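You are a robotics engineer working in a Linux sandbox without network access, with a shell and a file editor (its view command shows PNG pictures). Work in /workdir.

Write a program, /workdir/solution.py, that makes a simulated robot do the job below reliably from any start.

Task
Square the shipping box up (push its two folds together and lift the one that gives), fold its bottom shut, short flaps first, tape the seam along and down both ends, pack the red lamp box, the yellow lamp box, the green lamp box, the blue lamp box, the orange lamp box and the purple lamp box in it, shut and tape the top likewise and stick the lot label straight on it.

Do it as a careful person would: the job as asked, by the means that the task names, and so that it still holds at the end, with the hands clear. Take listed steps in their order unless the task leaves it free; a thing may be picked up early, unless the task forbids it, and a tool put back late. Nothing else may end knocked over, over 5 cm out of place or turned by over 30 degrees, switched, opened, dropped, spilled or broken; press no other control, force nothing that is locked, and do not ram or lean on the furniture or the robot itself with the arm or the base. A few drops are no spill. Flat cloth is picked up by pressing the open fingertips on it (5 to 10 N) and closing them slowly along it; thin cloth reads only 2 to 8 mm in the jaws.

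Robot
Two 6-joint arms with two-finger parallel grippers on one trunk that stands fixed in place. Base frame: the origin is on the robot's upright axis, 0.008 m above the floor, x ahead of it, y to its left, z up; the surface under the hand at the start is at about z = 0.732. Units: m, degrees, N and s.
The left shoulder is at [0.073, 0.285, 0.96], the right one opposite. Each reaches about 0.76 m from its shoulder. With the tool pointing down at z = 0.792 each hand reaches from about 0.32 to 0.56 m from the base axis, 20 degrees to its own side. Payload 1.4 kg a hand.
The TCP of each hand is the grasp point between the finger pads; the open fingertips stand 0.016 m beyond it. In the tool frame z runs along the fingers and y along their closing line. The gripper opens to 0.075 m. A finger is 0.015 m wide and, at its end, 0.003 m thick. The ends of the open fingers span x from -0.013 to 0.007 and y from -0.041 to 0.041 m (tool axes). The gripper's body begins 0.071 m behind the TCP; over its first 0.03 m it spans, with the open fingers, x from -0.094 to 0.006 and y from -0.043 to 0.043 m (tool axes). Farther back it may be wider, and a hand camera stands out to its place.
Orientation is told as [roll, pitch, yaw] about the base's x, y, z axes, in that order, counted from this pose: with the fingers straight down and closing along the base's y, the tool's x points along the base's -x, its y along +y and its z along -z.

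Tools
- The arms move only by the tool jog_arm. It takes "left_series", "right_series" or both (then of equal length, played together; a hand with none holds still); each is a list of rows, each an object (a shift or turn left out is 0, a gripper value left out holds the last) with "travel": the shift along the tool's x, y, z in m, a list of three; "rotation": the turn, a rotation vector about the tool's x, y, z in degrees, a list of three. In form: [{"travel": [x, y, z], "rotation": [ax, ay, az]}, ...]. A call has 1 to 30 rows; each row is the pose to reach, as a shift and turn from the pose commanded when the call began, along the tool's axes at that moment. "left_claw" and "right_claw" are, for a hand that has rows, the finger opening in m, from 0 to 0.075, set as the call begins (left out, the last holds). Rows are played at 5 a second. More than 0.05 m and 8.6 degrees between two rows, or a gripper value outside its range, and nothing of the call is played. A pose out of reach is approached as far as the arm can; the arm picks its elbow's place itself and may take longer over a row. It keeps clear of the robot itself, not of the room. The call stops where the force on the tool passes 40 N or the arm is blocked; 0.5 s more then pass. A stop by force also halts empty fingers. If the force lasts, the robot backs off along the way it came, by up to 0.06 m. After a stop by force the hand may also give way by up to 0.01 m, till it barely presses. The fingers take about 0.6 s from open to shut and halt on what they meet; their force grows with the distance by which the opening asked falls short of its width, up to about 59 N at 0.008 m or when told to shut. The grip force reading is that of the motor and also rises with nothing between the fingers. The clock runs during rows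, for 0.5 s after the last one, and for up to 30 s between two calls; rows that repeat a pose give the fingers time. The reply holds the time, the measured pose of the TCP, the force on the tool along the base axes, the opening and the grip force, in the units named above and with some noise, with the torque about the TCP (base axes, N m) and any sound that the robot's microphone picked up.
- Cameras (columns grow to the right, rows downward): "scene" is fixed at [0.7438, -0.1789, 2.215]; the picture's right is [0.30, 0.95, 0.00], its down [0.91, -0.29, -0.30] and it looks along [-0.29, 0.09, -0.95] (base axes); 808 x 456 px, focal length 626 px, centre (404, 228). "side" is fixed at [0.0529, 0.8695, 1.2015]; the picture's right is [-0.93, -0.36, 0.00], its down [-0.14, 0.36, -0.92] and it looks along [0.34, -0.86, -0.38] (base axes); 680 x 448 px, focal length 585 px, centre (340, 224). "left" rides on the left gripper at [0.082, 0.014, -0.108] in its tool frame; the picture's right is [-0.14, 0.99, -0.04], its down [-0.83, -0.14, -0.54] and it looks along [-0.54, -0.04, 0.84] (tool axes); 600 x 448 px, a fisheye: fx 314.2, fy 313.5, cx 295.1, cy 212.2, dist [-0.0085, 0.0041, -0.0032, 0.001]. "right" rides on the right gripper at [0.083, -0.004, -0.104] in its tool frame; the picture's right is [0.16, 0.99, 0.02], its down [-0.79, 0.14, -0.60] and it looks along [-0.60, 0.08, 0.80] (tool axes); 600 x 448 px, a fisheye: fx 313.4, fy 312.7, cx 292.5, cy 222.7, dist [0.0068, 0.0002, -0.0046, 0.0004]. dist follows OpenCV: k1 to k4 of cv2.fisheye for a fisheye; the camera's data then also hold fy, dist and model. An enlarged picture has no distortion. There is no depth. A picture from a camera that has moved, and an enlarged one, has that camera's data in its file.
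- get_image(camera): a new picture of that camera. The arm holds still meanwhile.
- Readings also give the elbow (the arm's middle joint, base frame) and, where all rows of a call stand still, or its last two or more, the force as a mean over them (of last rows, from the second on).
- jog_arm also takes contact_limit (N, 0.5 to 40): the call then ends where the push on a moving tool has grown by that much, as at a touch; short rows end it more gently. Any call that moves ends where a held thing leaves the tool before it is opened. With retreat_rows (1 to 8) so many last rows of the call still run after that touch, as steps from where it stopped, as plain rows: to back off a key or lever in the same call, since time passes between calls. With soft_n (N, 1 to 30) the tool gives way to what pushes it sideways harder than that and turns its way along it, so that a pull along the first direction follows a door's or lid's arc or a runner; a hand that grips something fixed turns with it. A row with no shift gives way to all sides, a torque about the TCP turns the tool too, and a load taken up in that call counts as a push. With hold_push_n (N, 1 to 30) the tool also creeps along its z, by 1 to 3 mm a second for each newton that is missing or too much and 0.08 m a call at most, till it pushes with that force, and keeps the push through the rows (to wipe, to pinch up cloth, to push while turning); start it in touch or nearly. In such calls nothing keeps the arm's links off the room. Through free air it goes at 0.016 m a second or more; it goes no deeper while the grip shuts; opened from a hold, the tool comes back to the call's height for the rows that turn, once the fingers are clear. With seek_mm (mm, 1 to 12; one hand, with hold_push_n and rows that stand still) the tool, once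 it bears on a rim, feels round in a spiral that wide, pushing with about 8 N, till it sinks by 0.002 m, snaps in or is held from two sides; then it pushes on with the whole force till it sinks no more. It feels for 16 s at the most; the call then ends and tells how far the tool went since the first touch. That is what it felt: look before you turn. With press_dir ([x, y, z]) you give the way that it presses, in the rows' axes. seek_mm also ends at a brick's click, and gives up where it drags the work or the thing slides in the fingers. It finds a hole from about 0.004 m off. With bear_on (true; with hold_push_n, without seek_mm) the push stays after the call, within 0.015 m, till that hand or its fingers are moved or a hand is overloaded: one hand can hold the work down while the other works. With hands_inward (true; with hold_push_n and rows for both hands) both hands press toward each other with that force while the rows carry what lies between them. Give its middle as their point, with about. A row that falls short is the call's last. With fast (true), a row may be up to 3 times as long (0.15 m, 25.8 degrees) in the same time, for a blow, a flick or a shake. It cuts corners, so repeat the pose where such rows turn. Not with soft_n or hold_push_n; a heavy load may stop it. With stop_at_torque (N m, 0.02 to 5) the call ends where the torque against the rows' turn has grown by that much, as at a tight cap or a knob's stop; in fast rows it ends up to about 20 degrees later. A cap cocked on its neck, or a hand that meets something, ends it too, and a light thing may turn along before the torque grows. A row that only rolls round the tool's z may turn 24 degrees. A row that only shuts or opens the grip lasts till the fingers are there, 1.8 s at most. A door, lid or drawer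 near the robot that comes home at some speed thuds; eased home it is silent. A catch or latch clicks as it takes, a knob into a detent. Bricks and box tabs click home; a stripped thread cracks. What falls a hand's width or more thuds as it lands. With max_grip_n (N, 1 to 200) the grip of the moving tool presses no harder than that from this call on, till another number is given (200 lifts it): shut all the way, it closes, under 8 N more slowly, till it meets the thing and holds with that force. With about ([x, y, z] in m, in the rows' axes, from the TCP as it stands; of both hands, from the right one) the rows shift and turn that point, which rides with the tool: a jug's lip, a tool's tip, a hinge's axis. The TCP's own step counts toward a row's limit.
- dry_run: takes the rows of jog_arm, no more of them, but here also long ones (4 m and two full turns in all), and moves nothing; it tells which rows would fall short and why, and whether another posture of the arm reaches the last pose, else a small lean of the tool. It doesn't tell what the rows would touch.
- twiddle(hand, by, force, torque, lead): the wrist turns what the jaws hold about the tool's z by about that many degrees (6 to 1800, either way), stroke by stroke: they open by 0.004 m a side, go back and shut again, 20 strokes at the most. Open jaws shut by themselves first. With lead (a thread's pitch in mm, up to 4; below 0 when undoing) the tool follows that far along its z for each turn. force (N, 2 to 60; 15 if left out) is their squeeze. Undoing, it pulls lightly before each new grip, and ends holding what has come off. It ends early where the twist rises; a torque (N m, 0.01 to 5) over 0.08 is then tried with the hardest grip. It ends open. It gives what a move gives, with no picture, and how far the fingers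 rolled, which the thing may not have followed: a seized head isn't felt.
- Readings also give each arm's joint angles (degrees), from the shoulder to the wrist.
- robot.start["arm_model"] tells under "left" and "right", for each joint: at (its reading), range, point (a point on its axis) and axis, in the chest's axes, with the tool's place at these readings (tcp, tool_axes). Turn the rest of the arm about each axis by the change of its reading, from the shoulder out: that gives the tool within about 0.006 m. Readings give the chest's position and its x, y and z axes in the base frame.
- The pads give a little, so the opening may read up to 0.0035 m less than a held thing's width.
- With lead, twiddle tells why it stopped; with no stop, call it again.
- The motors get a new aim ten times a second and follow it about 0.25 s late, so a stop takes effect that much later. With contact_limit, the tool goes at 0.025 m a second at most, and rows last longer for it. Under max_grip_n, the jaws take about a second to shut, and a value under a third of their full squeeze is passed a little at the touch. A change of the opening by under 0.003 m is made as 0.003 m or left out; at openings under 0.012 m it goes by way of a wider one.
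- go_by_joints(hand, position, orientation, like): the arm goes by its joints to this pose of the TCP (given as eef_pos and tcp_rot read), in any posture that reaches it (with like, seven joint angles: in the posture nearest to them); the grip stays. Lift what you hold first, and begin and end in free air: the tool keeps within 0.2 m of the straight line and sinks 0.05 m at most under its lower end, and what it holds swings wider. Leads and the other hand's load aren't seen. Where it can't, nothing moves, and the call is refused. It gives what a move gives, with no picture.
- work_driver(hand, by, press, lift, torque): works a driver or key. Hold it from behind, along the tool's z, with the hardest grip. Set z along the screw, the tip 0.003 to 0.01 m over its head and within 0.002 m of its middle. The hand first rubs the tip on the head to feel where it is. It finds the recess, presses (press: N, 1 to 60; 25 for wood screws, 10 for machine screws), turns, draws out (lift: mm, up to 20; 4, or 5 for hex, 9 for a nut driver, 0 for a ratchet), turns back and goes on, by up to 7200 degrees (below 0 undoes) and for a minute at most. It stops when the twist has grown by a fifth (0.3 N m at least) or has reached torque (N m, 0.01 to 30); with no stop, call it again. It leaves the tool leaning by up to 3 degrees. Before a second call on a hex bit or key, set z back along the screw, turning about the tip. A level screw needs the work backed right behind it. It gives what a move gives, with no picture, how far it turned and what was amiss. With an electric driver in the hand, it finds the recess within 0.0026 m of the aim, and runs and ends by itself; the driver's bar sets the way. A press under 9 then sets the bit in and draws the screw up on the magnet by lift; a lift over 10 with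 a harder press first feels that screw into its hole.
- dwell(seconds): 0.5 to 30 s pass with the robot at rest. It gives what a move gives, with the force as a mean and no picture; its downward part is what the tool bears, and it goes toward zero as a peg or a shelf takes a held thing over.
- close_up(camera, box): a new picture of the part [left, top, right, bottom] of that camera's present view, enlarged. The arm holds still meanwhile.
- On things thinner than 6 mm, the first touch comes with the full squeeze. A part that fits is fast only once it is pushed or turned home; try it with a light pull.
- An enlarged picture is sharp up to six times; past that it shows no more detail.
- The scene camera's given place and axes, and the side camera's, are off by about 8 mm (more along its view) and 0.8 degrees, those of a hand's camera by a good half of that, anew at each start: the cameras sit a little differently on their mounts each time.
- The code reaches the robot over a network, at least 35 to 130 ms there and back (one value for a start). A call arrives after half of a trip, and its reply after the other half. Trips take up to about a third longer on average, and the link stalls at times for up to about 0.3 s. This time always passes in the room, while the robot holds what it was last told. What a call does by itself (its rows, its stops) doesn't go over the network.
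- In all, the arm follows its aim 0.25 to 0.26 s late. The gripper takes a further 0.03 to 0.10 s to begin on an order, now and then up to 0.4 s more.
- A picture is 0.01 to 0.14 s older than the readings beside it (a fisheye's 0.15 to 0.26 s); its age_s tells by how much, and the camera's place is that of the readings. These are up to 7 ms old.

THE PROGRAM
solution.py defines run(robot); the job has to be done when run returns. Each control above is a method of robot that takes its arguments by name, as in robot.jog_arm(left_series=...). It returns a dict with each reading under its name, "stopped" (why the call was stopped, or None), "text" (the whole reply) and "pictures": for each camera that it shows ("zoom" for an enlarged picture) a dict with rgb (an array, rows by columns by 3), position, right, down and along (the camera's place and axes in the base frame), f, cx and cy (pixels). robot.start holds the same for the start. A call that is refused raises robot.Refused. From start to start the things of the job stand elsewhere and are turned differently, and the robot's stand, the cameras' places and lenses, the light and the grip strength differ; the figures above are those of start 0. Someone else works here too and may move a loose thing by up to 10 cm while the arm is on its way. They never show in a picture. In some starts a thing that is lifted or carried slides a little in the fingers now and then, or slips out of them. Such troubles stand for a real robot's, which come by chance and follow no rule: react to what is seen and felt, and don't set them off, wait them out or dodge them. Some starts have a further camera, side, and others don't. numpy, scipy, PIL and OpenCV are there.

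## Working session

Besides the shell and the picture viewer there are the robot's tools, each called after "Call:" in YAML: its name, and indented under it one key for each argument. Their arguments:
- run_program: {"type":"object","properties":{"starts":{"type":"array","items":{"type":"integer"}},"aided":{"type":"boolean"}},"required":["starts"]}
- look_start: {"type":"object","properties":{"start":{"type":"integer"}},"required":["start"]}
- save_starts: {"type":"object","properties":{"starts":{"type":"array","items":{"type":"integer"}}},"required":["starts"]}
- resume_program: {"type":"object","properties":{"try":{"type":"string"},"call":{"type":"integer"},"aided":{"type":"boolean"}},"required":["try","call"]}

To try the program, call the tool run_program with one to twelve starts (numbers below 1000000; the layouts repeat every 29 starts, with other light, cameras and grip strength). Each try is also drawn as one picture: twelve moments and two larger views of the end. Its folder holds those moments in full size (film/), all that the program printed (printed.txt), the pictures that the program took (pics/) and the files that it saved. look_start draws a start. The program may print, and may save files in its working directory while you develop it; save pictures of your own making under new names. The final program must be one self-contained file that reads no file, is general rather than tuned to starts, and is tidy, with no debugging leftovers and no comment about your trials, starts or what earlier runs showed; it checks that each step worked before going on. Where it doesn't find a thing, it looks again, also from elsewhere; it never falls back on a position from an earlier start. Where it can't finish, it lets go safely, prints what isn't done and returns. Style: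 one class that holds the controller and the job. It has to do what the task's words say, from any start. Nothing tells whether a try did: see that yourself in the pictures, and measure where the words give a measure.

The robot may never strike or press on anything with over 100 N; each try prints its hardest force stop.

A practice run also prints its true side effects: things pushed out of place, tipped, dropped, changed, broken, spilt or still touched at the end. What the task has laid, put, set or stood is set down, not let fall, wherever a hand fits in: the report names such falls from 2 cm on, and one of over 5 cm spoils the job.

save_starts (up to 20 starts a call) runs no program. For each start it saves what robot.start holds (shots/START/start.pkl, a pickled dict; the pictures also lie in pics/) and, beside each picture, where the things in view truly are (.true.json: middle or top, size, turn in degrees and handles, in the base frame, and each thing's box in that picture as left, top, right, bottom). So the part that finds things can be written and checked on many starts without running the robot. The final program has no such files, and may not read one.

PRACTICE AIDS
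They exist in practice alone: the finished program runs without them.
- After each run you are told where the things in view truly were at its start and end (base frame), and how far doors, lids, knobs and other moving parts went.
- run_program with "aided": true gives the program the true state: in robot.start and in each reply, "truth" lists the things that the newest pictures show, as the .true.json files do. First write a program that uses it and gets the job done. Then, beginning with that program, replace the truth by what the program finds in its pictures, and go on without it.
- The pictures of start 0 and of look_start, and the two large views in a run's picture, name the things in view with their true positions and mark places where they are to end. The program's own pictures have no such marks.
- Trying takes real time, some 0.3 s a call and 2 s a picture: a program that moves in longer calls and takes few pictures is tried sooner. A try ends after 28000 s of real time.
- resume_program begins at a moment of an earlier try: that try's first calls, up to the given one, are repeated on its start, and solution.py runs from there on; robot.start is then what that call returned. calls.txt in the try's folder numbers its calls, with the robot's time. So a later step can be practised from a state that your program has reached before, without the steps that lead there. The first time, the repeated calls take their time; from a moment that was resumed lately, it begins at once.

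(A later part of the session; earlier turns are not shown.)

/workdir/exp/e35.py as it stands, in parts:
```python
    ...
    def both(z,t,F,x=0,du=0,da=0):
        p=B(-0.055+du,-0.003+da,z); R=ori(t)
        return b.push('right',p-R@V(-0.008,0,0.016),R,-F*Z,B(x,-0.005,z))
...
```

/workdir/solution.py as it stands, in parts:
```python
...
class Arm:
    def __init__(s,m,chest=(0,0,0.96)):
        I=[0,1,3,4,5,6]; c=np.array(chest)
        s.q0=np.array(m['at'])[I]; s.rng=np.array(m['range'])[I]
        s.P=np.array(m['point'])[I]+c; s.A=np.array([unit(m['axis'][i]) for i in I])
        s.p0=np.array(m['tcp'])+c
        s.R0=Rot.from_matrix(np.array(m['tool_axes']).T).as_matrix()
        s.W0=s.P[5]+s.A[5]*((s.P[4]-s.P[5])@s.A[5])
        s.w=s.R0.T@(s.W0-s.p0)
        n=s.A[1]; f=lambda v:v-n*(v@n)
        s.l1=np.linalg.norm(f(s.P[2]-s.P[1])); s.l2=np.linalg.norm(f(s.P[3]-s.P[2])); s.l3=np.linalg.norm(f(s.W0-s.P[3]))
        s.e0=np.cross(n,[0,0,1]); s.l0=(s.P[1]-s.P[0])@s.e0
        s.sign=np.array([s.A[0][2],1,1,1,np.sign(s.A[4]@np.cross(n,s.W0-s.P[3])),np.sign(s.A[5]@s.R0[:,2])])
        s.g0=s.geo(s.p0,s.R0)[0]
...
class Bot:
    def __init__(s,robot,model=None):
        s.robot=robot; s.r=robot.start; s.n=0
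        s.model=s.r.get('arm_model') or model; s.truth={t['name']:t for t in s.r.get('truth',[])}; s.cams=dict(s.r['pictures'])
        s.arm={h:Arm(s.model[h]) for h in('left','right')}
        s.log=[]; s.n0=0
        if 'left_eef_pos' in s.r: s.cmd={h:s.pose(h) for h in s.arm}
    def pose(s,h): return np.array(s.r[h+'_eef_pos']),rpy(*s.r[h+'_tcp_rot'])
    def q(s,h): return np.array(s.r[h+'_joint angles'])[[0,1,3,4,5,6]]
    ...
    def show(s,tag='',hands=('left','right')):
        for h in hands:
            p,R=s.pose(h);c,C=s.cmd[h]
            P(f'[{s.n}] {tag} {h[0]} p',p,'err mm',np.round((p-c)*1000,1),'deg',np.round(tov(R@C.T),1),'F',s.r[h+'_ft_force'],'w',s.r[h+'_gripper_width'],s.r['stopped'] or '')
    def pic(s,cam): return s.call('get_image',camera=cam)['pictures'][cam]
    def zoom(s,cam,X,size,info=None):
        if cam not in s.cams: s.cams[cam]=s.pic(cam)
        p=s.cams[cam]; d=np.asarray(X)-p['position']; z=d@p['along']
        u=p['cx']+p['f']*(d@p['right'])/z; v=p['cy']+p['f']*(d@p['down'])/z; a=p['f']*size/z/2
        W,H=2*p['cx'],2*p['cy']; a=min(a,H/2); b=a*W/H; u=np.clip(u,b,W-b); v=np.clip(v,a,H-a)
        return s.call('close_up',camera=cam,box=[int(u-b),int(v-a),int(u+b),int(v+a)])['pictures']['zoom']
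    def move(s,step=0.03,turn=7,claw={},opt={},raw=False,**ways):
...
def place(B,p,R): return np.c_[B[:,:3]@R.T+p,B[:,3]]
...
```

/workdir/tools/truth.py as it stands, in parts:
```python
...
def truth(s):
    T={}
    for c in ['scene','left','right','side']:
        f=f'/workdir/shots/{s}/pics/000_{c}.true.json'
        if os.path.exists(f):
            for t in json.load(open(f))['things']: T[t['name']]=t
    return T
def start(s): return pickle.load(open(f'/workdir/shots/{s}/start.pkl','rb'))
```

```bash
mkdir -p /workdir/src && cd /workdir && cat > src/00_head.py <<'E'
"""Erects, packs, tapes and labels a shipping box with two soft arms.

Units are m, degrees and N. A hand's pose is that of the point between its fingertips.
The box's axes are u (along the seam, to the robot's right), a (across it, away from
the robot) and up.
"""
import itertools
from collections import namedtuple
from types import SimpleNamespace

import cv2
import numpy as np
from scipy.optimize import least_squares
from scipy.spatial.transform import Rotation

X, Y, Z = np.eye(3)
ZERO = np.zeros(3)
HANDS = ("left", "right")
OTHER = {"left": "right", "right": "left"}
SIDE = {"left": 1, "right": -1}

# The robot.
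JOINTS = [0, 1, 3, 4, 5, 6]
STIFFNESS = np.array([80, 80, 80, 10, 10, 10])  # N m per radian
DOWN = np.diag([-1.0, 1.0, -1.0])
TIP = 0.016
OPEN = 0.075
BENT_ELBOW = 24

# The things.
LENGTH, WIDTH, HEIGHT, FLAP, BOARD = 0.22, 0.15, 0.111, 0.075, 0.004
LAMP = np.array([0.046, 0.046, 0.085])
LAMP_HUES = {"red": 358, "yellow": 47, "green": 132, "blue": 220, "orange": 25, "purple": 275}

Aim = namedtuple("Aim", "p R force moment")
Block = namedtuple("Block", "centre R half")


def vec(*values):
    return np.array(values, float)


def unit(v):
    return v / np.linalg.norm(v, axis=-1, keepdims=True)


def mix(angle, first, second):
    """The direction that lies angle degrees from first toward second."""
    return np.cos(np.radians(angle)) * first + np.sin(np.radians(angle)) * second


def spin(rotation_vector):
    return Rotation.from_rotvec(np.array(rotation_vector, float), degrees=True).as_matrix()


def unspin(R):
    return Rotation.from_matrix(R).as_rotvec(degrees=True)


def frame(z, y):
    """Axes with this z and a y as near to the given one as can be."""
    z = unit(z)
    y = unit(y - z * (y @ z))
    return np.stack([np.cross(y, z), y, z], 1)


def wrap(angle, period=360):
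    return (angle + period / 2) % period - period / 2


def heading(v):
    return np.degrees(np.arctan2(v[1], v[0]))


def angle_about(first, second, axis):
    return np.degrees(np.arctan2(np.cross(first, second) @ axis, first @ second))


def aim(p, R, force=ZERO, at=None):
    """A pose of a hand, with the force that it exerts at its tip or at another point."""
    return Aim(p, R, force, ZERO if at is None else np.cross(at - p, force))


def corners(block):
    signs = np.array(list(itertools.product((-1, 1), repeat=3)))
    return block.centre + signs * block.half @ block.R.T


def rod(start, end, radius):
    """Balls (x, y, z, radius) that fill a rod."""
    count = int(np.ceil(np.linalg.norm(np.subtract(end, start)) / max(0.012, radius))) + 1
    return np.c_[np.linspace(start, end, count), np.full(count, radius)]


def block_gap(balls, block):
    """The least distance from a block of each set of balls."""
    over = np.abs((balls[..., :3] - block.centre) @ block.R) - block.half
    outside = np.linalg.norm(np.maximum(over, 0), axis=-1)
    return (outside + np.minimum(over.max(-1), 0) - balls[..., 3]).min(-1)


def ball_gap(balls, others):
    """The least distance from the other balls of each set of balls."""
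    p, o = balls[..., :3], others[:, :3]
    squares = (p * p).sum(-1)[..., None] + (o * o).sum(-1) - 2 * p @ o.T
    return (np.sqrt(np.maximum(squares, 0)) - balls[..., 3:] - others[:, 3]).min((-1, -2))


class BoxPacker:
    """The controller and the job."""

    def __init__(self, robot):
        self.robot = robot
        self.reply = robot.start
        self.random = np.random.default_rng(0)
        self.arms = {hand: self.read_arm(hand) for hand in HANDS}
        for hand, arm in self.arms.items():
            model = robot.start["arm_model"][hand]
            axes = np.array(model["tool_axes"]).T
            tip = np.add(model["tcp"], robot.start["chest position"]) + TIP * axes[:, 2]
            arm.zero = arm.sign * (self.joints_for(hand, tip, axes)[0] - np.array(model["at"])[JOINTS])
            self.take_measured_as_commanded(hand)
        self.lenses = dict(robot.start["pictures"])
        self.camera_errors = {camera: np.zeros(6) for camera in self.lenses}
        self.mounts = {camera: self.mount_of(camera, picture) for camera, picture in self.lenses.items()}
        self.colours = {}
        self.heard = []
        self.table = 0.74
        self.obstacles = {
            "robot": [Block(vec(0.02, 0, 0.84), np.eye(3), vec(0.135, 0.455, 0.035)),
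                      Block(vec(-0.05, 0, 1.3), np.eye(3), vec(0.05, 0.05, 0.45))],
            "room": [Block(vec(0.8, 0, 0.42), np.eye(3), vec(0.6, 1, 0.42)),
                     Block(vec(1.1, 0, 0.5), np.eye(3), vec(0.5, 1, 0.5)),
                     Block(vec(0, -1.12, 1), np.eye(3), vec(2, 0.5, 1))]}

E
cat > src/10_kin.py <<'E'
    # ------------------------------------------------------------------ the arms' geometry

    def read_arm(self, hand):
        """Link lengths and joint ranges from the robot's own model of an arm."""
        model = self.robot.start["arm_model"][hand]
        chest = np.array(self.robot.start["chest position"])
        points, axes = np.array(model["point"])[JOINTS] + chest, unit(np.array(model["axis"])[JOINTS])
        tool = np.array(model["tool_axes"]).T
        wrist = points[5] + axes[5] * ((points[4] - points[5]) @ axes[5])
        links = np.diff([*points[1:4], wrist], axis=0)
        low, high = np.array(model["range"], float)[JOINTS].T
        low[2] = BENT_ELBOW
        return SimpleNamespace(
            base=vec(*points[0, :2], points[1, 2]), shoulder=np.linalg.norm((points[1] - points[0])[:2]),
            links=np.linalg.norm(np.cross(links, axes[1]), axis=1),
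            wrist=tool.T @ (wrist - chest - model["tcp"]) - TIP * Z, low=low + 1.5, high=high - 1.5,
            sign=np.sign([axes[0, 2], 1, 1, 1, axes[4] @ np.cross(axes[1], links[2]), axes[5] @ tool[:, 2]]),
            zero=np.zeros(6), offsets=np.zeros(6), shift=ZERO, claw=OPEN, load=None)

    def chain(self, hand, q):
        """Joint points, joint axes, tip and tool axes at the joint angles q (one posture or many)."""
        arm = self.arms[hand]
        g = np.moveaxis(arm.zero + arm.sign * q, -1, 0)[..., None]
        out, across = mix(g[0], X, Y), mix(g[0], Y, -X)
        points = [arm.base + 0 * out, arm.base + arm.shoulder * out]
        for length, pitch in zip(arm.links, np.cumsum(g[1:4], axis=0)):
            along = mix(pitch, out, -Z)
            points.append(points[-1] + length * along)
        fifth = np.cross(across, along)
        z = mix(g[4], along, np.cross(fifth, along))
        x = mix(g[5], fifth, np.cross(z, fifth))
        R = np.stack([x, np.cross(z, x), z], -1)
        axes = np.stack([Z + 0 * out, across, across, across, fifth, z], -2) * arm.sign[:, None]
        return np.stack(points + points[-1:], -2), axes, points[-1] - R @ arm.wrist, R

    def joints_for(self, hand, p, R):
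        """The joint angles at which a pose is read, and the room left to the joints' ends."""
        arm = self.arms[hand]
        wrist = p + R @ arm.wrist - arm.base
        azimuth = heading(wrist)
        out, across, z = mix(azimuth, X, Y), mix(azimuth, Y, -X), R[:, 2]
        along = unit(z - across * (z @ across))
        fifth = np.cross(across, along)
        upper, fore, last = arm.links
        reach = wrist - last * along - arm.shoulder * out
        span = np.linalg.norm(reach)
        rise = heading((reach @ out, reach[2]))
        first, second = (np.degrees(np.arccos(np.clip((a * a + span * span - b * b) / (2 * a * span), -1, 1)))
                         for a, b in ((upper, fore), (fore, upper)))
        pitches = np.diff([0, -rise - first, second - rise, heading((along @ out, -along[2]))])
        g = vec(azimuth, *pitches, angle_about(along, z, fifth), angle_about(fifth, R[:, 0], z))
        middle = (arm.low + arm.high) / 2
        q = middle + wrap(arm.sign * (g - arm.zero) - middle)
        return q, min((q - arm.low).min(), (arm.high - q).min()) + 500 * min(0, upper + fore - span)

    def posture(self, hand, pose):
        """Like joints_for, for a pose that the hand is truly to take."""
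        arm = self.arms[hand]
        q, room = self.joints_for(hand, pose[0] - arm.shift, pose[1])
        beyond = room - min((q - arm.low).min(), (arm.high - q).min())
        q = q - arm.offsets
        return q, min((q - arm.low).min(), (arm.high - q).min()) + beyond

    def pose_at(self, hand, q):
        """Where the hand truly is when its joints read q."""
        arm = self.arms[hand]
        p, R = self.chain(hand, q + arm.offsets)[2:]
        return aim(p + arm.shift, R)

    def read_pose(self, hand):
        R = Rotation.from_euler("xyz", self.reply[hand + "_tcp_rot"], degrees=True).as_matrix() @ DOWN
        return self.reply[hand + "_eef_pos"] + TIP * R[:, 2], R

    def joints(self, hand):
        return self.joints_for(hand, *self.read_pose(hand))[0]

    def pose(self, hand):
        return self.pose_at(hand, self.joints(hand))

    def opening(self, hand):
        return self.reply[hand + "_gripper_width"]

    def give(self, hand, q, goal):
        """How far the soft joints give under the aim's force and the hand's load."""
        points, axes, p, R = self.chain(hand, q + self.arms[hand].offsets)
        moments = np.cross(p - points, goal.force) + goal.moment
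        load = self.arms[hand].load
        if load:
            moments += np.cross(p + R @ load.centre - points, load.weight * Z)
        return np.degrees((axes * moments).sum(1) / STIFFNESS)

    def command(self, hand, goal):
        """The joint command for an aim. Out of reach, the tool leans to keep its tip in place."""
        arm = self.arms[hand]
        q, _ = self.posture(hand, goal)
        give = self.give(hand, q, goal)
        low, high = np.maximum(arm.low, arm.low - give), np.minimum(arm.high, arm.high - give)
        if (q < low).any() or (q > high).any():
            def miss(trial):
                pose = self.pose_at(hand, trial)
                return np.r_[1000 * (pose.p - goal.p), 0.25 * unspin(pose.R @ goal.R.T)]
            q = least_squares(miss, np.clip(q, low + 0.1, high - 0.1), bounds=(low, high), max_nfev=25).x
        return np.clip(q + self.give(hand, q, goal), arm.low, arm.high)

    def room(self, hand, goal):
        """The degrees left to the joints' ends at an aim."""
        arm = self.arms[hand]
        q, room = self.posture(hand, goal)
        q = q + self.give(hand, q, goal)
        return min(room, (q - arm.low).min(), (arm.high - q).min())

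    def balls(self, hand, q, claw=None, loaded=True):
        """Balls that fill an arm, its hand and what that holds (one posture or many)."""
        arm = self.arms[hand]
        half = (arm.claw if claw is None else claw) / 2
        parts = [rod((-0.044, 0, -0.186), (-0.044, 0, -0.116), 0.031), [(0.088, 0, -0.129, 0.022)],
                 rod((-0.02, 0, -0.141), (0.07, 0, -0.131), 0.008)]
        parts += [rod((x, -0.033, -0.096), (x, 0.033, -0.096), 0.011) for x in (-0.004, -0.044, -0.084)]
        for side in (-1, 1):
            outline = vec((0.003, half + 0.02, -0.082), (0.003, half + 0.0015, -0.002),
                          (-0.006, half + 0.0015, -0.002), (-0.048, half + 0.008, -0.053),
                          (-0.092, half + 0.012, -0.075), (0.003, half + 0.02, -0.082)) * (1, side, 1)
            parts += [rod(start, end, 0.0025)[1:] for start, end in zip(outline, outline[1:])]
        parts = np.vstack(parts + ([arm.load.balls] if arm.load and loaded else []))
        points, axes, p, R = self.chain(hand, q + arm.offsets)
        shoulder, elbow, forearm, wrist = (points[..., i, :] for i in range(1, 5))
        crook = elbow + 0.05 * np.cross(unit(forearm - elbow), axes[..., 1, :])
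        motor = wrist + 0.055 * np.cross(unit(wrist - forearm), axes[..., 1, :])
        links = np.concatenate([np.linspace(shoulder, elbow, 7)[2:], np.linspace(crook, forearm, 7),
                                np.linspace(wrist, motor, 3)])
        centres = np.concatenate([np.moveaxis(links, 0, -2), p[..., None, :] + parts[:, :3] @ np.swapaxes(R, -1, -2)], -2)
        radii = np.r_[[0.045] * 5, [0.04] * 7, [0.037] * 3, parts[:, 3]]
        return np.concatenate([centres + arm.shift, np.broadcast_to(radii, centres.shape[:-1])[..., None]], -1)

    def clearance(self, hand, q, ignore=(), claw=None):
        """How far postures keep from the obstacles and from the space that the other arm needs."""
        balls = self.balls(hand, q, claw)
        gaps = [block_gap(balls, block) for name, blocks in self.obstacles.items() if name not in ignore
                for block in blocks]
        if "arm" not in ignore:
            gaps.append(ball_gap(balls, self.balls(OTHER[hand], self.arms[OTHER[hand]].commanded)) - 0.02)
        return np.min(gaps, 0)

E
cat > src/20_motion.py <<'E'
    # ------------------------------------------------------------------ moving

    def call(self, tool, **arguments):
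        reply = getattr(self.robot, tool)(**arguments)
        if "left_eef_pos" in reply:
            self.reply = reply
        self.heard += str(reply.get("heard", "")).replace(",", " ").split()
        return reply

    def take_measured_as_commanded(self, hand):
        arm = self.arms[hand]
        arm.commanded, arm.goal, arm.in_step = self.joints(hand), self.pose(hand), False

    def play(self, rows, claws=None, **options):
        """Plays joint commands, as many for one hand as for the other."""
        rows = {hand: np.vstack([self.arms[hand].commanded, q]) for hand, q in rows.items()}
        pieces = 1
        for hand, q in rows.items():
            p, R = self.chain(hand, q)[2:]
            shifts = np.linalg.norm(np.diff(p, axis=0), axis=1)
            turns = np.linalg.norm(unspin(R[1:] @ R[:-1].transpose(0, 2, 1)), axis=1)
            pieces = np.maximum(pieces, np.ceil(np.maximum(shifts / 0.045, turns / 8)))
            self.arms[hand].claw = (claws or {}).get(hand, self.arms[hand].claw)
        rows = {hand: np.vstack([np.linspace(a, b, int(n) + 1)[1:] for a, b, n in zip(q, q[1:], pieces)])
                for hand, q in rows.items()}
        done = 0
        while done < pieces.sum():
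            arguments = {hand + "_claw": float(claw) for hand, claw in (claws or {}).items()}
            for hand, q in rows.items():
                arm = self.arms[hand]
                origin, axes = self.chain(hand, arm.commanded)[2:]
                p, R = self.chain(hand, q[done:done + 30])[2:]
                travels = (p - TIP * R[:, :, 2] - origin) @ axes + TIP * Z
                arguments[hand + "_series"] = [{"travel": travel.tolist(), "rotation": turn.tolist()}
                                               for travel, turn in zip(travels, unspin(axes.T @ R))]
                arm.commanded = q[done:done + 30][-1]
            reply = self.call("jog_arm", **arguments, **options)
            stopped = reply["stopped"] or ("out of reach" if "out of reach" in reply["text"] else None)
            if stopped:
                self.call("dwell", seconds=0.8)
                for hand in HANDS:
                    self.take_measured_as_commanded(hand)
                if "held thing" not in stopped:
                    raise RuntimeError("a move was cut short: " + stopped)
                done += int(stopped.split()[3]) - 1 if stopped.split()[3].isdigit() else 29
                return self.play({hand: q[min(done, len(q) - 1):] for hand, q in rows.items()}, claws, **options)
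            done += 30

    def between(self, ways, step, turn, starts=None):
        """Aims at most a step and a turn apart, on straight lines through each hand's aims."""
        last = dict(starts or {hand: self.arms[hand].goal for hand in ways})
        rows = {hand: [] for hand in ways}
        for goals in zip(*ways.values()):
            turns = [unspin(goal.R @ last[hand].R.T) for hand, goal in zip(ways, goals)]
            count = max(max(np.linalg.norm(goal.p - last[hand].p) / step, np.linalg.norm(by) / turn)
                        for hand, goal, by in zip(ways, goals, turns))
            for hand, goal, by in zip(ways, goals, turns):
                start, last[hand] = last[hand], goal
                for share in np.linspace(0, 1, max(1, int(np.ceil(count - 1e-6))) + 1)[1:]:
                    blend = Aim(*(a + share * (b - a) for a, b in zip(start, goal)))
                    rows[hand].append(blend._replace(R=spin(share * by) @ start.R))
        return rows

    def move(self, ways, step=0.015, turn=6, claws=None):
        """Moves one hand or both on straight lines through lists of aims."""
        rows = self.between(ways, step, turn)
        self.play({hand: [self.command(hand, row) for row in rows[hand]] for hand in ways}, claws)
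        for hand, way in ways.items():
            self.arms[hand].goal = way[-1]

    def grip(self, hand, claw, force=200):
        goal = self.arms[hand].goal
        self.play({hand: [self.command(hand, goal)] * 3}, {hand: claw}, max_grip_n=force)
        self.arms[hand].goal = goal

    def route(self, hand, start, end, margin=0.02):
        """Postures that lead clear of everything from start to end."""
        arm = self.arms[hand]
        ends = np.array([start, end])
        tips, slack = self.pose_at(hand, ends).p, self.clearance(hand, ends) - 0.002

        def free(a, b):
            q = np.linspace(a, b, int(np.abs(b - a).max() / 4) + 3)
            away = np.linalg.norm(self.pose_at(hand, q).p[:, None] - tips, axis=2)
            return (self.clearance(hand, q) >= np.minimum(margin, (slack + 0.15 * away).min(1))).all()

        if free(start, end):
            return [end]
        for spread in (15, 30, 45):
            vias = start + self.random.random((300, 1)) * (end - start) + self.random.normal(0, spread, (300, 6))
            vias = np.clip(vias, arm.low + 3, arm.high - 3)
            vias = vias[(self.clearance(hand, vias) > margin) & self.faces_outward(hand, vias)]
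            from_start, to_end = [], []
            for via in sorted(vias, key=lambda q: np.linalg.norm((ends - q) * (1, 1, 1, 1, 1, 0.3), axis=1).sum())[:40]:
                leaves, arrives = free(start, via), free(via, end)
                if leaves and arrives:
                    return [via, end]
                from_start += [via] * int(leaves)
                to_end += [via] * int(arrives)
            for first, second in itertools.product(from_start[:5], to_end[:5]):
                if free(first, second):
                    return [first, second, end]
        raise RuntimeError(f"the {hand} arm finds no clear way")

    def faces_outward(self, hand, q):
        """Whether the wrist lies well ahead of the arm's upright axis, where its posture is plain."""
        wrist = self.chain(hand, q)[0][..., 4, :] - self.arms[hand].base
        return (wrist * mix(q[..., :1], X, Y)).sum(-1) > 0.09

    def travel(self, hand, goal, claw=None):
        """Takes a hand through free air to an aim."""
        arm = self.arms[hand]
        if not arm.in_step:
            self.fall_in_step(hand)
        arm.claw = arm.claw if claw is None else claw
        end = self.command(hand, goal)
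        sag = self.give(hand, end, goal)
        way = self.route(hand, self.joints(hand), end - sag)
        way = [np.clip(q + self.give(hand, q, goal), arm.low, arm.high) for q in way[:-1]] + [end]
        self.play({hand: way}, None if claw is None else {hand: claw})
        arm.goal = goal
        if not arm.in_step:
            self.fall_in_step(hand)

    def fall_in_step(self, hand):
        """Rows count from the pose last commanded: after a stop, this makes that pose known again."""
        arm = self.arms[hand]
        q = np.clip(arm.commanded, arm.low, arm.high)
        p, R = self.chain(hand, q)[2:]
        try:
            reply = self.call("go_by_joints", hand=hand, position=(p - TIP * R[:, 2]).tolist(),
                              orientation=Rotation.from_matrix(R @ DOWN).as_euler("xyz", degrees=True).tolist(),
                              like=np.insert(q, 2, 0).tolist())
        except self.robot.Refused:
            return
        arm.commanded, arm.in_step = q, not reply["stopped"]

    def stand_back(self, hand, points):
        """Folds an arm away to where it hides the fewest of these points from the scene camera."""
        eye = self.camera_pose("scene")[0]
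        rays = unit(np.asarray(points) - eye)
        q = np.array([(SIDE[hand] * swing, lift, bend, nod, 90, 0) for swing in range(-30, 121, 15)
                      for lift, bend, nod in ((-25, 110, 75), (-45, 125, 70), (-55, 110, 80))], float)
        q = q[self.clearance(hand, q) > 0.025]
        balls = self.balls(hand, q)
        misses = np.linalg.norm(np.cross(balls[:, :, None, :3] - eye, rays), axis=-1) - balls[:, :, 3:]
        hidden = (misses.min(1) < 0.02).mean(1)
        far = np.abs(q - self.joints(hand)).max(1)
        near = self.pose_at(hand, q).p[:, 1] * SIDE[hand] < 0.25
        self.travel(hand, self.pose_at(hand, q[np.argmin(hidden + 0.05 * near + far / 5000)]))

E
cat > src/30_vision.py <<'E'
    # ------------------------------------------------------------------ seeing

    def mount_of(self, camera, picture):
        """A camera's given place and axes: in the base frame, or in that of the hand that it rides on."""
        p = np.array(picture["position"], float)
        R = Rotation.from_matrix(np.stack([picture[key] for key in ("right", "down", "along")], 1)).as_matrix()
        if camera in HANDS:
            tip, axes = self.read_pose(camera)
            return axes.T @ (p - tip), axes.T @ R
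        return p, R

    def camera_pose(self, camera, q=None):
        """A camera's true place and axes; that of a hand's camera when the joints read q."""
        (p, R), error = self.mounts[camera], self.camera_errors[camera]
        p, R = p + R @ error[:3], R @ spin(error[3:])
        if camera in HANDS:
            hand = self.pose_at(camera, q)
            return hand.p + hand.R @ p, hand.R @ R
        return p, R

    def view_of(self, camera, picture):
        return SimpleNamespace(
            camera=camera, rgb=np.ascontiguousarray(picture["rgb"]), q=self.joints(camera) if camera in HANDS else None,
            focal=vec(picture["f"], picture.get("fy", picture["f"])), centre=vec(picture["cx"], picture["cy"]),
            fisheye=picture["dist"] if picture.get("model") == "fisheye" else None,
            arms=np.vstack([self.balls(hand, self.joints(hand), loaded=False) for hand in HANDS]))

    def project(self, view, points):
        p, R = self.camera_pose(view.camera, view.q)
        seen = (points - p) @ R
        flat, depth = seen[..., :2], seen[..., 2:]
        if view.fisheye is None:
            return view.centre + view.focal * flat / np.maximum(depth, 0.01)
        radius = np.linalg.norm(flat, axis=-1, keepdims=True) + 1e-12
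        angle = np.arctan2(radius, depth)
        return view.centre + view.focal * flat / radius * angle * np.polyval([*view.fisheye[::-1], 1], angle ** 2)

    def pixel_size(self, view, point):
        """The length that a pixel covers at a point."""
        return np.linalg.norm(point - self.camera_pose(view.camera, view.q)[0]) / view.focal[0]

    def look(self, camera, points=None):
        """A new picture; with points, one that is enlarged round them."""
        if camera in HANDS:
            self.call("dwell", seconds=0.5)
        if points is None:
            return self.view_of(camera, self.call("get_image", camera=camera)["pictures"][camera])
        whole = self.view_of(camera, self.lenses[camera])
        size = vec(*whole.rgb.shape[1::-1])
        pixels = self.project(whole, np.asarray(points))
        half = size / 2 * np.clip((np.ptp(pixels, axis=0) / size).max(), 1 / 5, 0.9)
        middle = np.clip((pixels.min(0) + pixels.max(0)) / 2, half, size - half)
        box = [int(edge) for edge in (*(middle - half), *(middle + half))]
        return self.view_of(camera, self.call("close_up", camera=camera, box=box)["pictures"]["zoom"])

    @staticmethod
    def sample(image, pixels):
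        maps = np.float32(pixels).reshape(-1, pixels.shape[-2], 2)
        values = cv2.remap(image, maps, None, cv2.INTER_LINEAR)
        return values.reshape(pixels.shape[:-1] + image.shape[2:])

    @staticmethod
    def smooth(view):
        return cv2.GaussianBlur(np.float32(view.rgb), (0, 0), 1.0)

    @staticmethod
    def tint(rgb):
        """A colour without its brightness."""
        return (rgb + 1) / (rgb + 1).sum(-1, keepdims=True)

    def likeness(self, view, colour, tolerance, darkest=0.3):
        """A picture that is 1 where the view has this colour in any light and -1 where it hasn't."""
        rgb = self.smooth(view)
        off = np.linalg.norm(self.tint(rgb) - self.tint(colour), axis=-1) / tolerance
        bright = rgb.sum(-1) / colour.sum() / darkest
        return np.float32(np.clip(3 * np.minimum(1 - off, bright - 1), -1, 1))

    def unhidden(self, view):
        """A picture that is 0 where an arm may be in the way and 1 elsewhere."""
        mask = np.ones(view.rgb.shape[:2], np.float32)
        if view.camera not in HANDS:
            for ball, pixel in zip(view.arms, self.project(view, view.arms[:, :3])):
                radius = (ball[3] + 0.008) / self.pixel_size(view, ball[:3])
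                cv2.circle(mask, tuple(int(v) for v in np.clip(pixel, -9999, 9999)), int(radius), 0, -1)
        return mask

    def outline(self, view, solids, spacing=5):
        """The silhouette of convex solids: its mask, and points on its edge with their outward normals.

        The points are given as weights on the solids' corners, so that they move with these.
        """
        eye = self.camera_pose(view.camera, view.q)[0]
        points = np.vstack(solids)
        mask = np.zeros(view.rgb.shape[:2], np.uint8)
        pick, first, weights, normals = np.eye(len(points)), 0, [], []
        for solid in solids:
            seen = (solid - eye) @ frame(solid.mean(0) - eye, vec(0.6, 0.8, 0.1))
            ring = first + cv2.convexHull(np.float32(seen[:, :2] / seen[:, 2:]), returnPoints=False)[:, 0]
            first += len(solid)
            pixels, rim = self.project(view, points[ring]), []
            lengths = np.linalg.norm(np.roll(pixels, -1, 0) - pixels, axis=1)
            for a, b, length in zip(ring, np.roll(ring, -1), lengths):
                line = np.linspace(pick[a], pick[b], min(int(length / spacing), 40) + 2)
                rim.append(self.project(view, line @ points))
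                weights.append(line[1:-1])
                normals.append(unit(rim[-1][2:] - rim[-1][:-2])[:, ::-1] * (1, -1))
            cv2.fillPoly(mask, [np.int32(np.clip(np.vstack(rim), -9999, 9999) * 16)], 1, shift=4)
        weights, normals = np.vstack(weights), np.vstack(normals)
        pixels = self.project(view, weights @ points)
        beyond = self.sample(mask, pixels[:, None] + normals[:, None] * vec(2, 4, 7)[:, None])
        keep = ~beyond.any(1) & ((pixels > 6) & (pixels < vec(*mask.shape[::-1]) - 7)).all(1)
        return mask, weights[keep], normals[keep]

    def edges(self, view, likeness, solids, reach):
        """Where the picture shows the edge of a silhouette, sought up to reach pixels to both sides."""
        _, weights, normals = self.outline(view, solids)
        found = SimpleNamespace(view=view, weights=weights, normals=normals, pixels=normals, sought=0)
        if not len(weights):
            return found
        pixels = self.project(view, weights @ np.vstack(solids))
        width = 4 + reach // 4
        offsets = np.arange(-reach - width, reach + width + 1)
        lines = pixels[:, None] + normals[:, None] * offsets[:, None]
        visible = self.sample(self.unhidden(view), lines) > 0.99
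        sums = np.cumsum(self.sample(likeness, lines) * visible, 1)
        steps = (2 * sums[:, width:-width] - sums[:, :-2 * width] - sums[:, 2 * width:]) / width
        best = np.argmax(steps - 0.3 * np.abs(offsets[width:-width]) / reach, 1)
        rows = np.arange(len(best))
        slopes = np.linalg.norm(np.gradient(self.sample(self.smooth(view), lines), axis=1), axis=2)
        near = best[:, None] + width + np.arange(-3, 5)
        slopes = slopes[rows[:, None], near] ** 3 + 1e-9
        pixels = pixels + normals * ((slopes * offsets[near]).sum(1) / slopes.sum(1))[:, None]
        good = steps[rows, best] > 1.15
        found.weights, found.normals, found.pixels = weights[good], normals[good], pixels[good]
        found.sought = visible[:, reach:-reach].all(1).sum()
        return found

    def misfit(self, edges, solids):
        """How many pixels the solids' silhouette lies off the edges found."""
        return ((self.project(edges.view, edges.weights @ np.vstack(solids)) - edges.pixels) * edges.normals).sum(1)

    def fit(self, views, likenesses, shape, guess, spreads, reaches=(16, 8, 4)):
        """The numbers at which shape(numbers) best fits the views, and the share of its edge that is met."""
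        guess, spreads = np.array(guess, float), np.array(spreads, float)
        steps = np.zeros(len(guess))
        for reach in reaches:
            solids = shape(guess + steps * spreads)
            found = [self.edges(view, likeness, solids, reach) for view, likeness in zip(views, likenesses)]

            def misses(trial):
                moved = shape(guess + trial * spreads)
                off = np.concatenate([self.misfit(edges, moved) for edges in found]) * 4 / reach
                return np.r_[0.6 * np.sign(off) * np.sqrt(np.log1p(off ** 2)), trial]
            steps = least_squares(misses, steps, max_nfev=15, ftol=1e-4).x
        solids = shape(guess + steps * spreads)
        met = sum((np.abs(self.misfit(edges, solids)) < 2.5).sum() for edges in found)
        return guess + steps * spreads, met / max(20, sum(edges.sought for edges in found))

    def search(self, view, likeness, shape, guess, reach, yaws):
        """The place within reach of the guess and the yaw at which shape(x, y, yaw) best covers its colour."""
        likeness = likeness * self.unhidden(view)
        best, best_score = vec(*guess[:2], yaws[0]), -np.inf
        for yaw in yaws:
            solids = shape(vec(*guess[:2], yaw))
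            points = np.vstack(solids)
            middle, extent = (points.min(0) + points.max(0)) / 2, np.ptp(points, axis=0)
            cell = max(0.002, extent.max() / 70)
            span, extra = int(0.75 * np.linalg.norm(extent) / cell), int(reach / cell) + 1
            ticks = np.arange(-span - extra, span + extra + 1) * cell
            grid = middle + ticks[:, None, None] * X + ticks[None, :, None] * Y
            eye = self.camera_pose(view.camera, view.q)[0]
            inside = np.zeros((2 * span + 1,) * 2, np.float32)
            for solid in solids:
                cast = eye + (solid - eye) * ((middle[2] - eye[2]) / (solid[:, 2:] - eye[2]))
                hull = cv2.convexHull(np.int32(np.round((cast - middle)[:, 1::-1] / cell + span)))
                cv2.fillConvexPoly(inside, hull, 1)
            template = 2 * inside - cv2.dilate(inside, np.ones((7, 7)))
            scores = cv2.matchTemplate(self.sample(likeness, self.project(view, grid)), template, cv2.TM_CCORR)
            score = scores.max() / np.abs(template).sum()
            if score > best_score:
                shift = (np.array(np.unravel_index(scores.argmax(), scores.shape)) - extra) * cell
                best, best_score = vec(*(guess[:2] + shift), yaw), score
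        return best, best_score

    @staticmethod
    def patch(centre, half_x, half_y, cell=0.005):
        """A level grid of points round a centre."""
        xs, ys = np.arange(-half_x, half_x + 1e-9, cell), np.arange(-half_y, half_y + 1e-9, cell)
        return centre + xs[:, None, None] * X + ys[None, :, None] * Y

E
cat > src/35_shapes.py <<'E'
    # ------------------------------------------------------------------ the things' shapes

    @staticmethod
    def carton(centre, R, corner=90, upper=(0, 0, 0, 0), lower=(0, 0, 0, 0)):
        """The carton's panels. R holds u, a and the tube's axis; flaps count front, right, back, left."""
        u, a, axis = R.T
        slant = mix(corner, u, a)
        blocks = []
        for side, along, over in zip(range(4), (u, slant, -u, -slant), (-slant, u, slant, -u)):
            length, apart = (WIDTH, LENGTH) if side % 2 else (LENGTH, WIDTH)
            height = HEIGHT - 2 * BOARD * (side % 2)
            outward = np.cross(along, axis)
            middle = centre + apart / 2 * over + BOARD / 2 * outward
            blocks.append(Block(middle, frame(axis, outward), vec(length, BOARD, height) / 2))
            for end, angle in ((axis, upper[side]), (-axis, lower[side])):
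                flap = mix(angle, end, -outward)
                blocks.append(Block(middle + height / 2 * end + FLAP / 2 * flap, frame(flap, np.cross(flap, along)),
                                    vec(length - 0.004, BOARD, FLAP) / 2))
        return blocks

    def lying_carton(self, x, y, yaw, corner=2):
        """The carton on its front wall, whose middle is at x, y."""
        u = mix(yaw, X, Y)
        centre = vec(x, y, self.table + BOARD) + WIDTH / 2 * mix(corner, u, Z)
        return self.carton(centre, np.stack([u, Z, np.cross(u, Z)], 1), corner)

E
cat > src/40_survey.py <<'E'
    # ------------------------------------------------------------------ finding the things

    def learn_colours(self):
        """The colours of the table and of the card, and a view of both."""
        area = self.patch(vec(0.48, 0, self.table), 0.26, 0.36)
        view = self.look("scene", area.reshape(-1, 3))
        pixels = self.project(view, area)
        rgb = self.sample(self.smooth(view), pixels)[self.sample(self.unhidden(view), pixels) > 0.5]
        tint = self.tint(rgb)
        warm = (tint[:, 0] > tint[:, 2] + 0.02) & (tint[:, 1] > tint[:, 2] + 0.015) & (tint[:, 2] > 0.2)
        self.colours["table"] = np.median(rgb[tint[:, 0] < 0.22], 0)
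        self.colours["card"] = np.median(rgb[warm & (rgb[:, 0] > 0.6 * np.percentile(rgb[:, 0], 90))], 0)
        return view

    def find_flat_carton(self, view):
        def shape(place):
            return [corners(block) for block in self.lying_carton(*place)]
        likeness = self.likeness(view, self.colours["card"], 0.028, 0.4)
        return self.search(view, likeness, shape, vec(0.47, 0.06), 0.25, np.arange(-140, -39, 3))

E
cat > src/99_end.py <<'E'

def run(robot):
    BoxPacker(robot).run()
E
cat > tools/build.py <<'E'
import glob
def source(): return ''.join(open(f).read() for f in sorted(glob.glob('/workdir/src/*.py')))
def load():
    import types,sys
    m=types.ModuleType('sol'); open('/tmp/sol.py','w').write(source()); exec(compile(source(),'/tmp/sol.py','exec'),m.__dict__); sys.modules['sol']=m; return m
if __name__=='__main__': open('/workdir/solution.py','w').write(source())
E
cat > /tmp/t1.py <<'E'
import sys,time; sys.path[:0]=['/workdir/tools']
import build; build.load(); from sol import *; import truth as T
np.set_printoptions(precision=3,suppress=True,linewidth=170)
ims=[]
for s in range(40):
    S=T.start(s); b=BoxPacker(SimpleNamespace(start=S)); b.look=lambda c,p=None:b.view_of(c,S['pictures'][c]); t0=time.time()
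    v=b.learn_colours(); x,sc=b.find_flat_carton(v); t=T.truth(s)['shipping box inside']
    L=b.likeness(v,b.colours['card'],0.028,0.4); sh=lambda p:[corners(k) for k in b.lying_carton(*p)]
    x,m=b.fit([v],[L],sh,x,[.02,.02,5],(8,4))
    c=np.array(t['top'])+0.049*mix(t['yaw']+90,X,Y)
    print(s,b.colours['card'].round(),b.colours['table'].round(),x-[c[0],c[1],t['yaw']],round(sc,2),round(m,2),np.abs(b.joints('left')-np.array(S['left_joint angles'])[JOINTS]).max().round(2),round(time.time()-t0,1))
    ims.append(cv2.resize(np.uint8(127+127*L*b.unhidden(v)),None,fx=.3,fy=.3,interpolation=cv2.INTER_AREA))
cv2.imwrite('/workdir/view/a.png',np.vstack([np.hstack(ims[i:i+8]) for i in range(0,40,8)]))
E
python3 /tmp/t1.py
```

```text
0 [172. 167. 131.] [ 18. 125. 106.] [-0.004 -0.019  1.352] 0.86 0.99 0.04 0.3
1 [173. 160. 130.] [  5. 113. 106.] [ 0.     0.011 -1.429] 0.83 1.01 0.14 0.3
2 [156. 154. 143.] [ 12. 105.  89.] [-0.001 -0.001 -0.554] 0.91 1.02 0.06 0.3
3 [167. 152. 138.] [26. 89. 95.] [ 0.003  0.001 -1.057] 0.87 1.0 0.09 0.3
4 [183. 178. 154.] [  2. 109.  83.] [-0.002  0.023 -0.024] 0.7 0.98 0.11 0.3
5 [168. 169. 146.] [ 17.  83. 116.] [ 0.007 -0.015 -0.89 ] 0.87 0.97 0.06 0.3
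6 [162. 168. 148.] [14. 97. 86.] [-0.008 -0.021  0.343] 0.92 0.99 0.13 0.3
7 [164. 155. 133.] [  7. 105.  97.] [ 0.008 -0.018 -0.045] 0.73 0.77 0.07 0.3
8 [155. 138. 127.] [19. 79. 85.] [-0.012 -0.    -0.339] 0.75 0.98 0.03 0.3
9 [193. 192. 155.] [ 48. 117. 163.] [-0.004  0.024 -0.085] 0.9 1.0 0.1 0.3
10 [170. 177. 152.] [ 28. 113. 143.] [-0.008 -0.011  0.677] 0.71 1.01 0.07 0.3
11 [167. 160. 134.] [  6. 105. 106.] [-0.014 -0.025 -0.937] 0.77 0.98 0.1 0.3
12 [160. 159. 130.] [ 17.  91. 153.] [ 0.006  0.017 -0.719] 0.71 0.98 0.05 0.3
13 [161. 163. 139.] [ 18. 123. 114.] [0.01  0.002 0.736] 0.79 0.99 0.17 0.3
14 [157. 156. 132.] [  8.  92. 100.] [ 0.006  0.009 -0.445] 0.85 0.95 0.09 0.3
15 [191. 182. 141.] [ 12. 123. 115.] [0.011 0.021 0.407] 0.82 1.0 0.1 0.3
16 [160. 153. 128.] [ 19. 103. 111.] [ 0.008  0.008 -0.258] 0.52 0.97 0.04 0.3
17 [161. 157. 136.] [ 12. 105. 144.] [ 0.019 -0.001 -0.373] 0.85 0.94 0.06 0.3
18 [171. 155. 132.] [ 25.  97. 113.] [0.018 0.003 0.15 ] 0.72 0.94 0.12 0.3
19 [150. 147. 134.] [ 18.  71. 114.] [0.031 0.003 0.534] 0.73 0.97 0.04 0.3
20 [167. 152. 141.] [ 18.  72. 114.] [-0.01   0.008 -0.62 ] 0.54 0.99 0.18 0.3
21 [156. 155. 134.] [ 19. 102. 133.] [0.008 0.015 0.636] 0.91 0.94 0.05 0.3
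22 [186. 187. 167.] [ 43. 119. 124.] [ 0.017  0.019 -0.522] 0.84 0.76 0.03 0.3
23 [197. 197. 165.] [ 17. 110. 105.] [ 0.003  0.006 -0.661] 0.84 0.94 0.07 0.3
24 [189. 181. 153.] [ 33. 132. 121.] [-0.015 -0.006 -0.003] 0.86 1.03 0.09 0.3
25 [123. 133. 111.] [ 24.  95. 120.] [ 0.019 -0.002 -0.591] 0.81 1.0 0.06 0.3
26 [175. 165. 147.] [ 24.  95. 148.] [-0.005  0.018 -0.649] 0.56 1.02 0.07 0.3
27 [157. 157. 131.] [  6.  90. 107.] [-0.005  0.007 -0.27 ] 0.93 1.0 0.18 0.3
28 [165. 157. 136.] [ 36.  94. 123.] [-0.    -0.009 -0.11 ] 0.91 1.0 0.09 0.3
29 [194. 172. 149.] [ 39. 122. 159.] [0.01  0.001 0.536] 0.91 1.01 0.19 0.3
30 [201. 183. 150.] [ 22. 125. 113.] [ 0.002  0.018 -1.215] 0.72 1.01 0.15 0.3
31 [145. 151. 123.] [ 28. 122. 115.] [-0.015 -0.008  0.483] 0.94 0.94 0.07 0.3
32 [183. 182. 156.] [ 33. 116. 165.] [-0.003  0.004  0.529] 0.87 1.0 0.08 0.3
33 [149. 145. 118.] [14. 75. 79.] [-0.008  0.025 -0.68 ] 0.63 1.01 0.08 0.3
34 [233. 224. 199.] [ 27. 126. 185.] [ 0.003 -0.001 -0.568] 0.69 0.96 0.08 0.3
35 [185. 177. 151.] [  1. 111. 107.] [ 0.031  0.01  -0.795] 0.69 0.97 0.09 0.3
36 [172. 173. 138.] [ 20. 103. 133.] [ 0.009 -0.011 -1.178] 0.64 1.01 0.1 0.3
37 [182. 174. 141.] [ 28. 121. 146.] [0.003 0.001 0.131] 0.89 0.93 0.06 0.3
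38 [169. 143. 125.] [ 16. 121. 108.] [-0.006  0.01   0.562] 0.89 1.0 0.11 0.3
39 [211. 209. 173.] [ 51. 143. 155.] [-0.018 -0.002  1.353] 0.87 1.02 0.11 0.3
```

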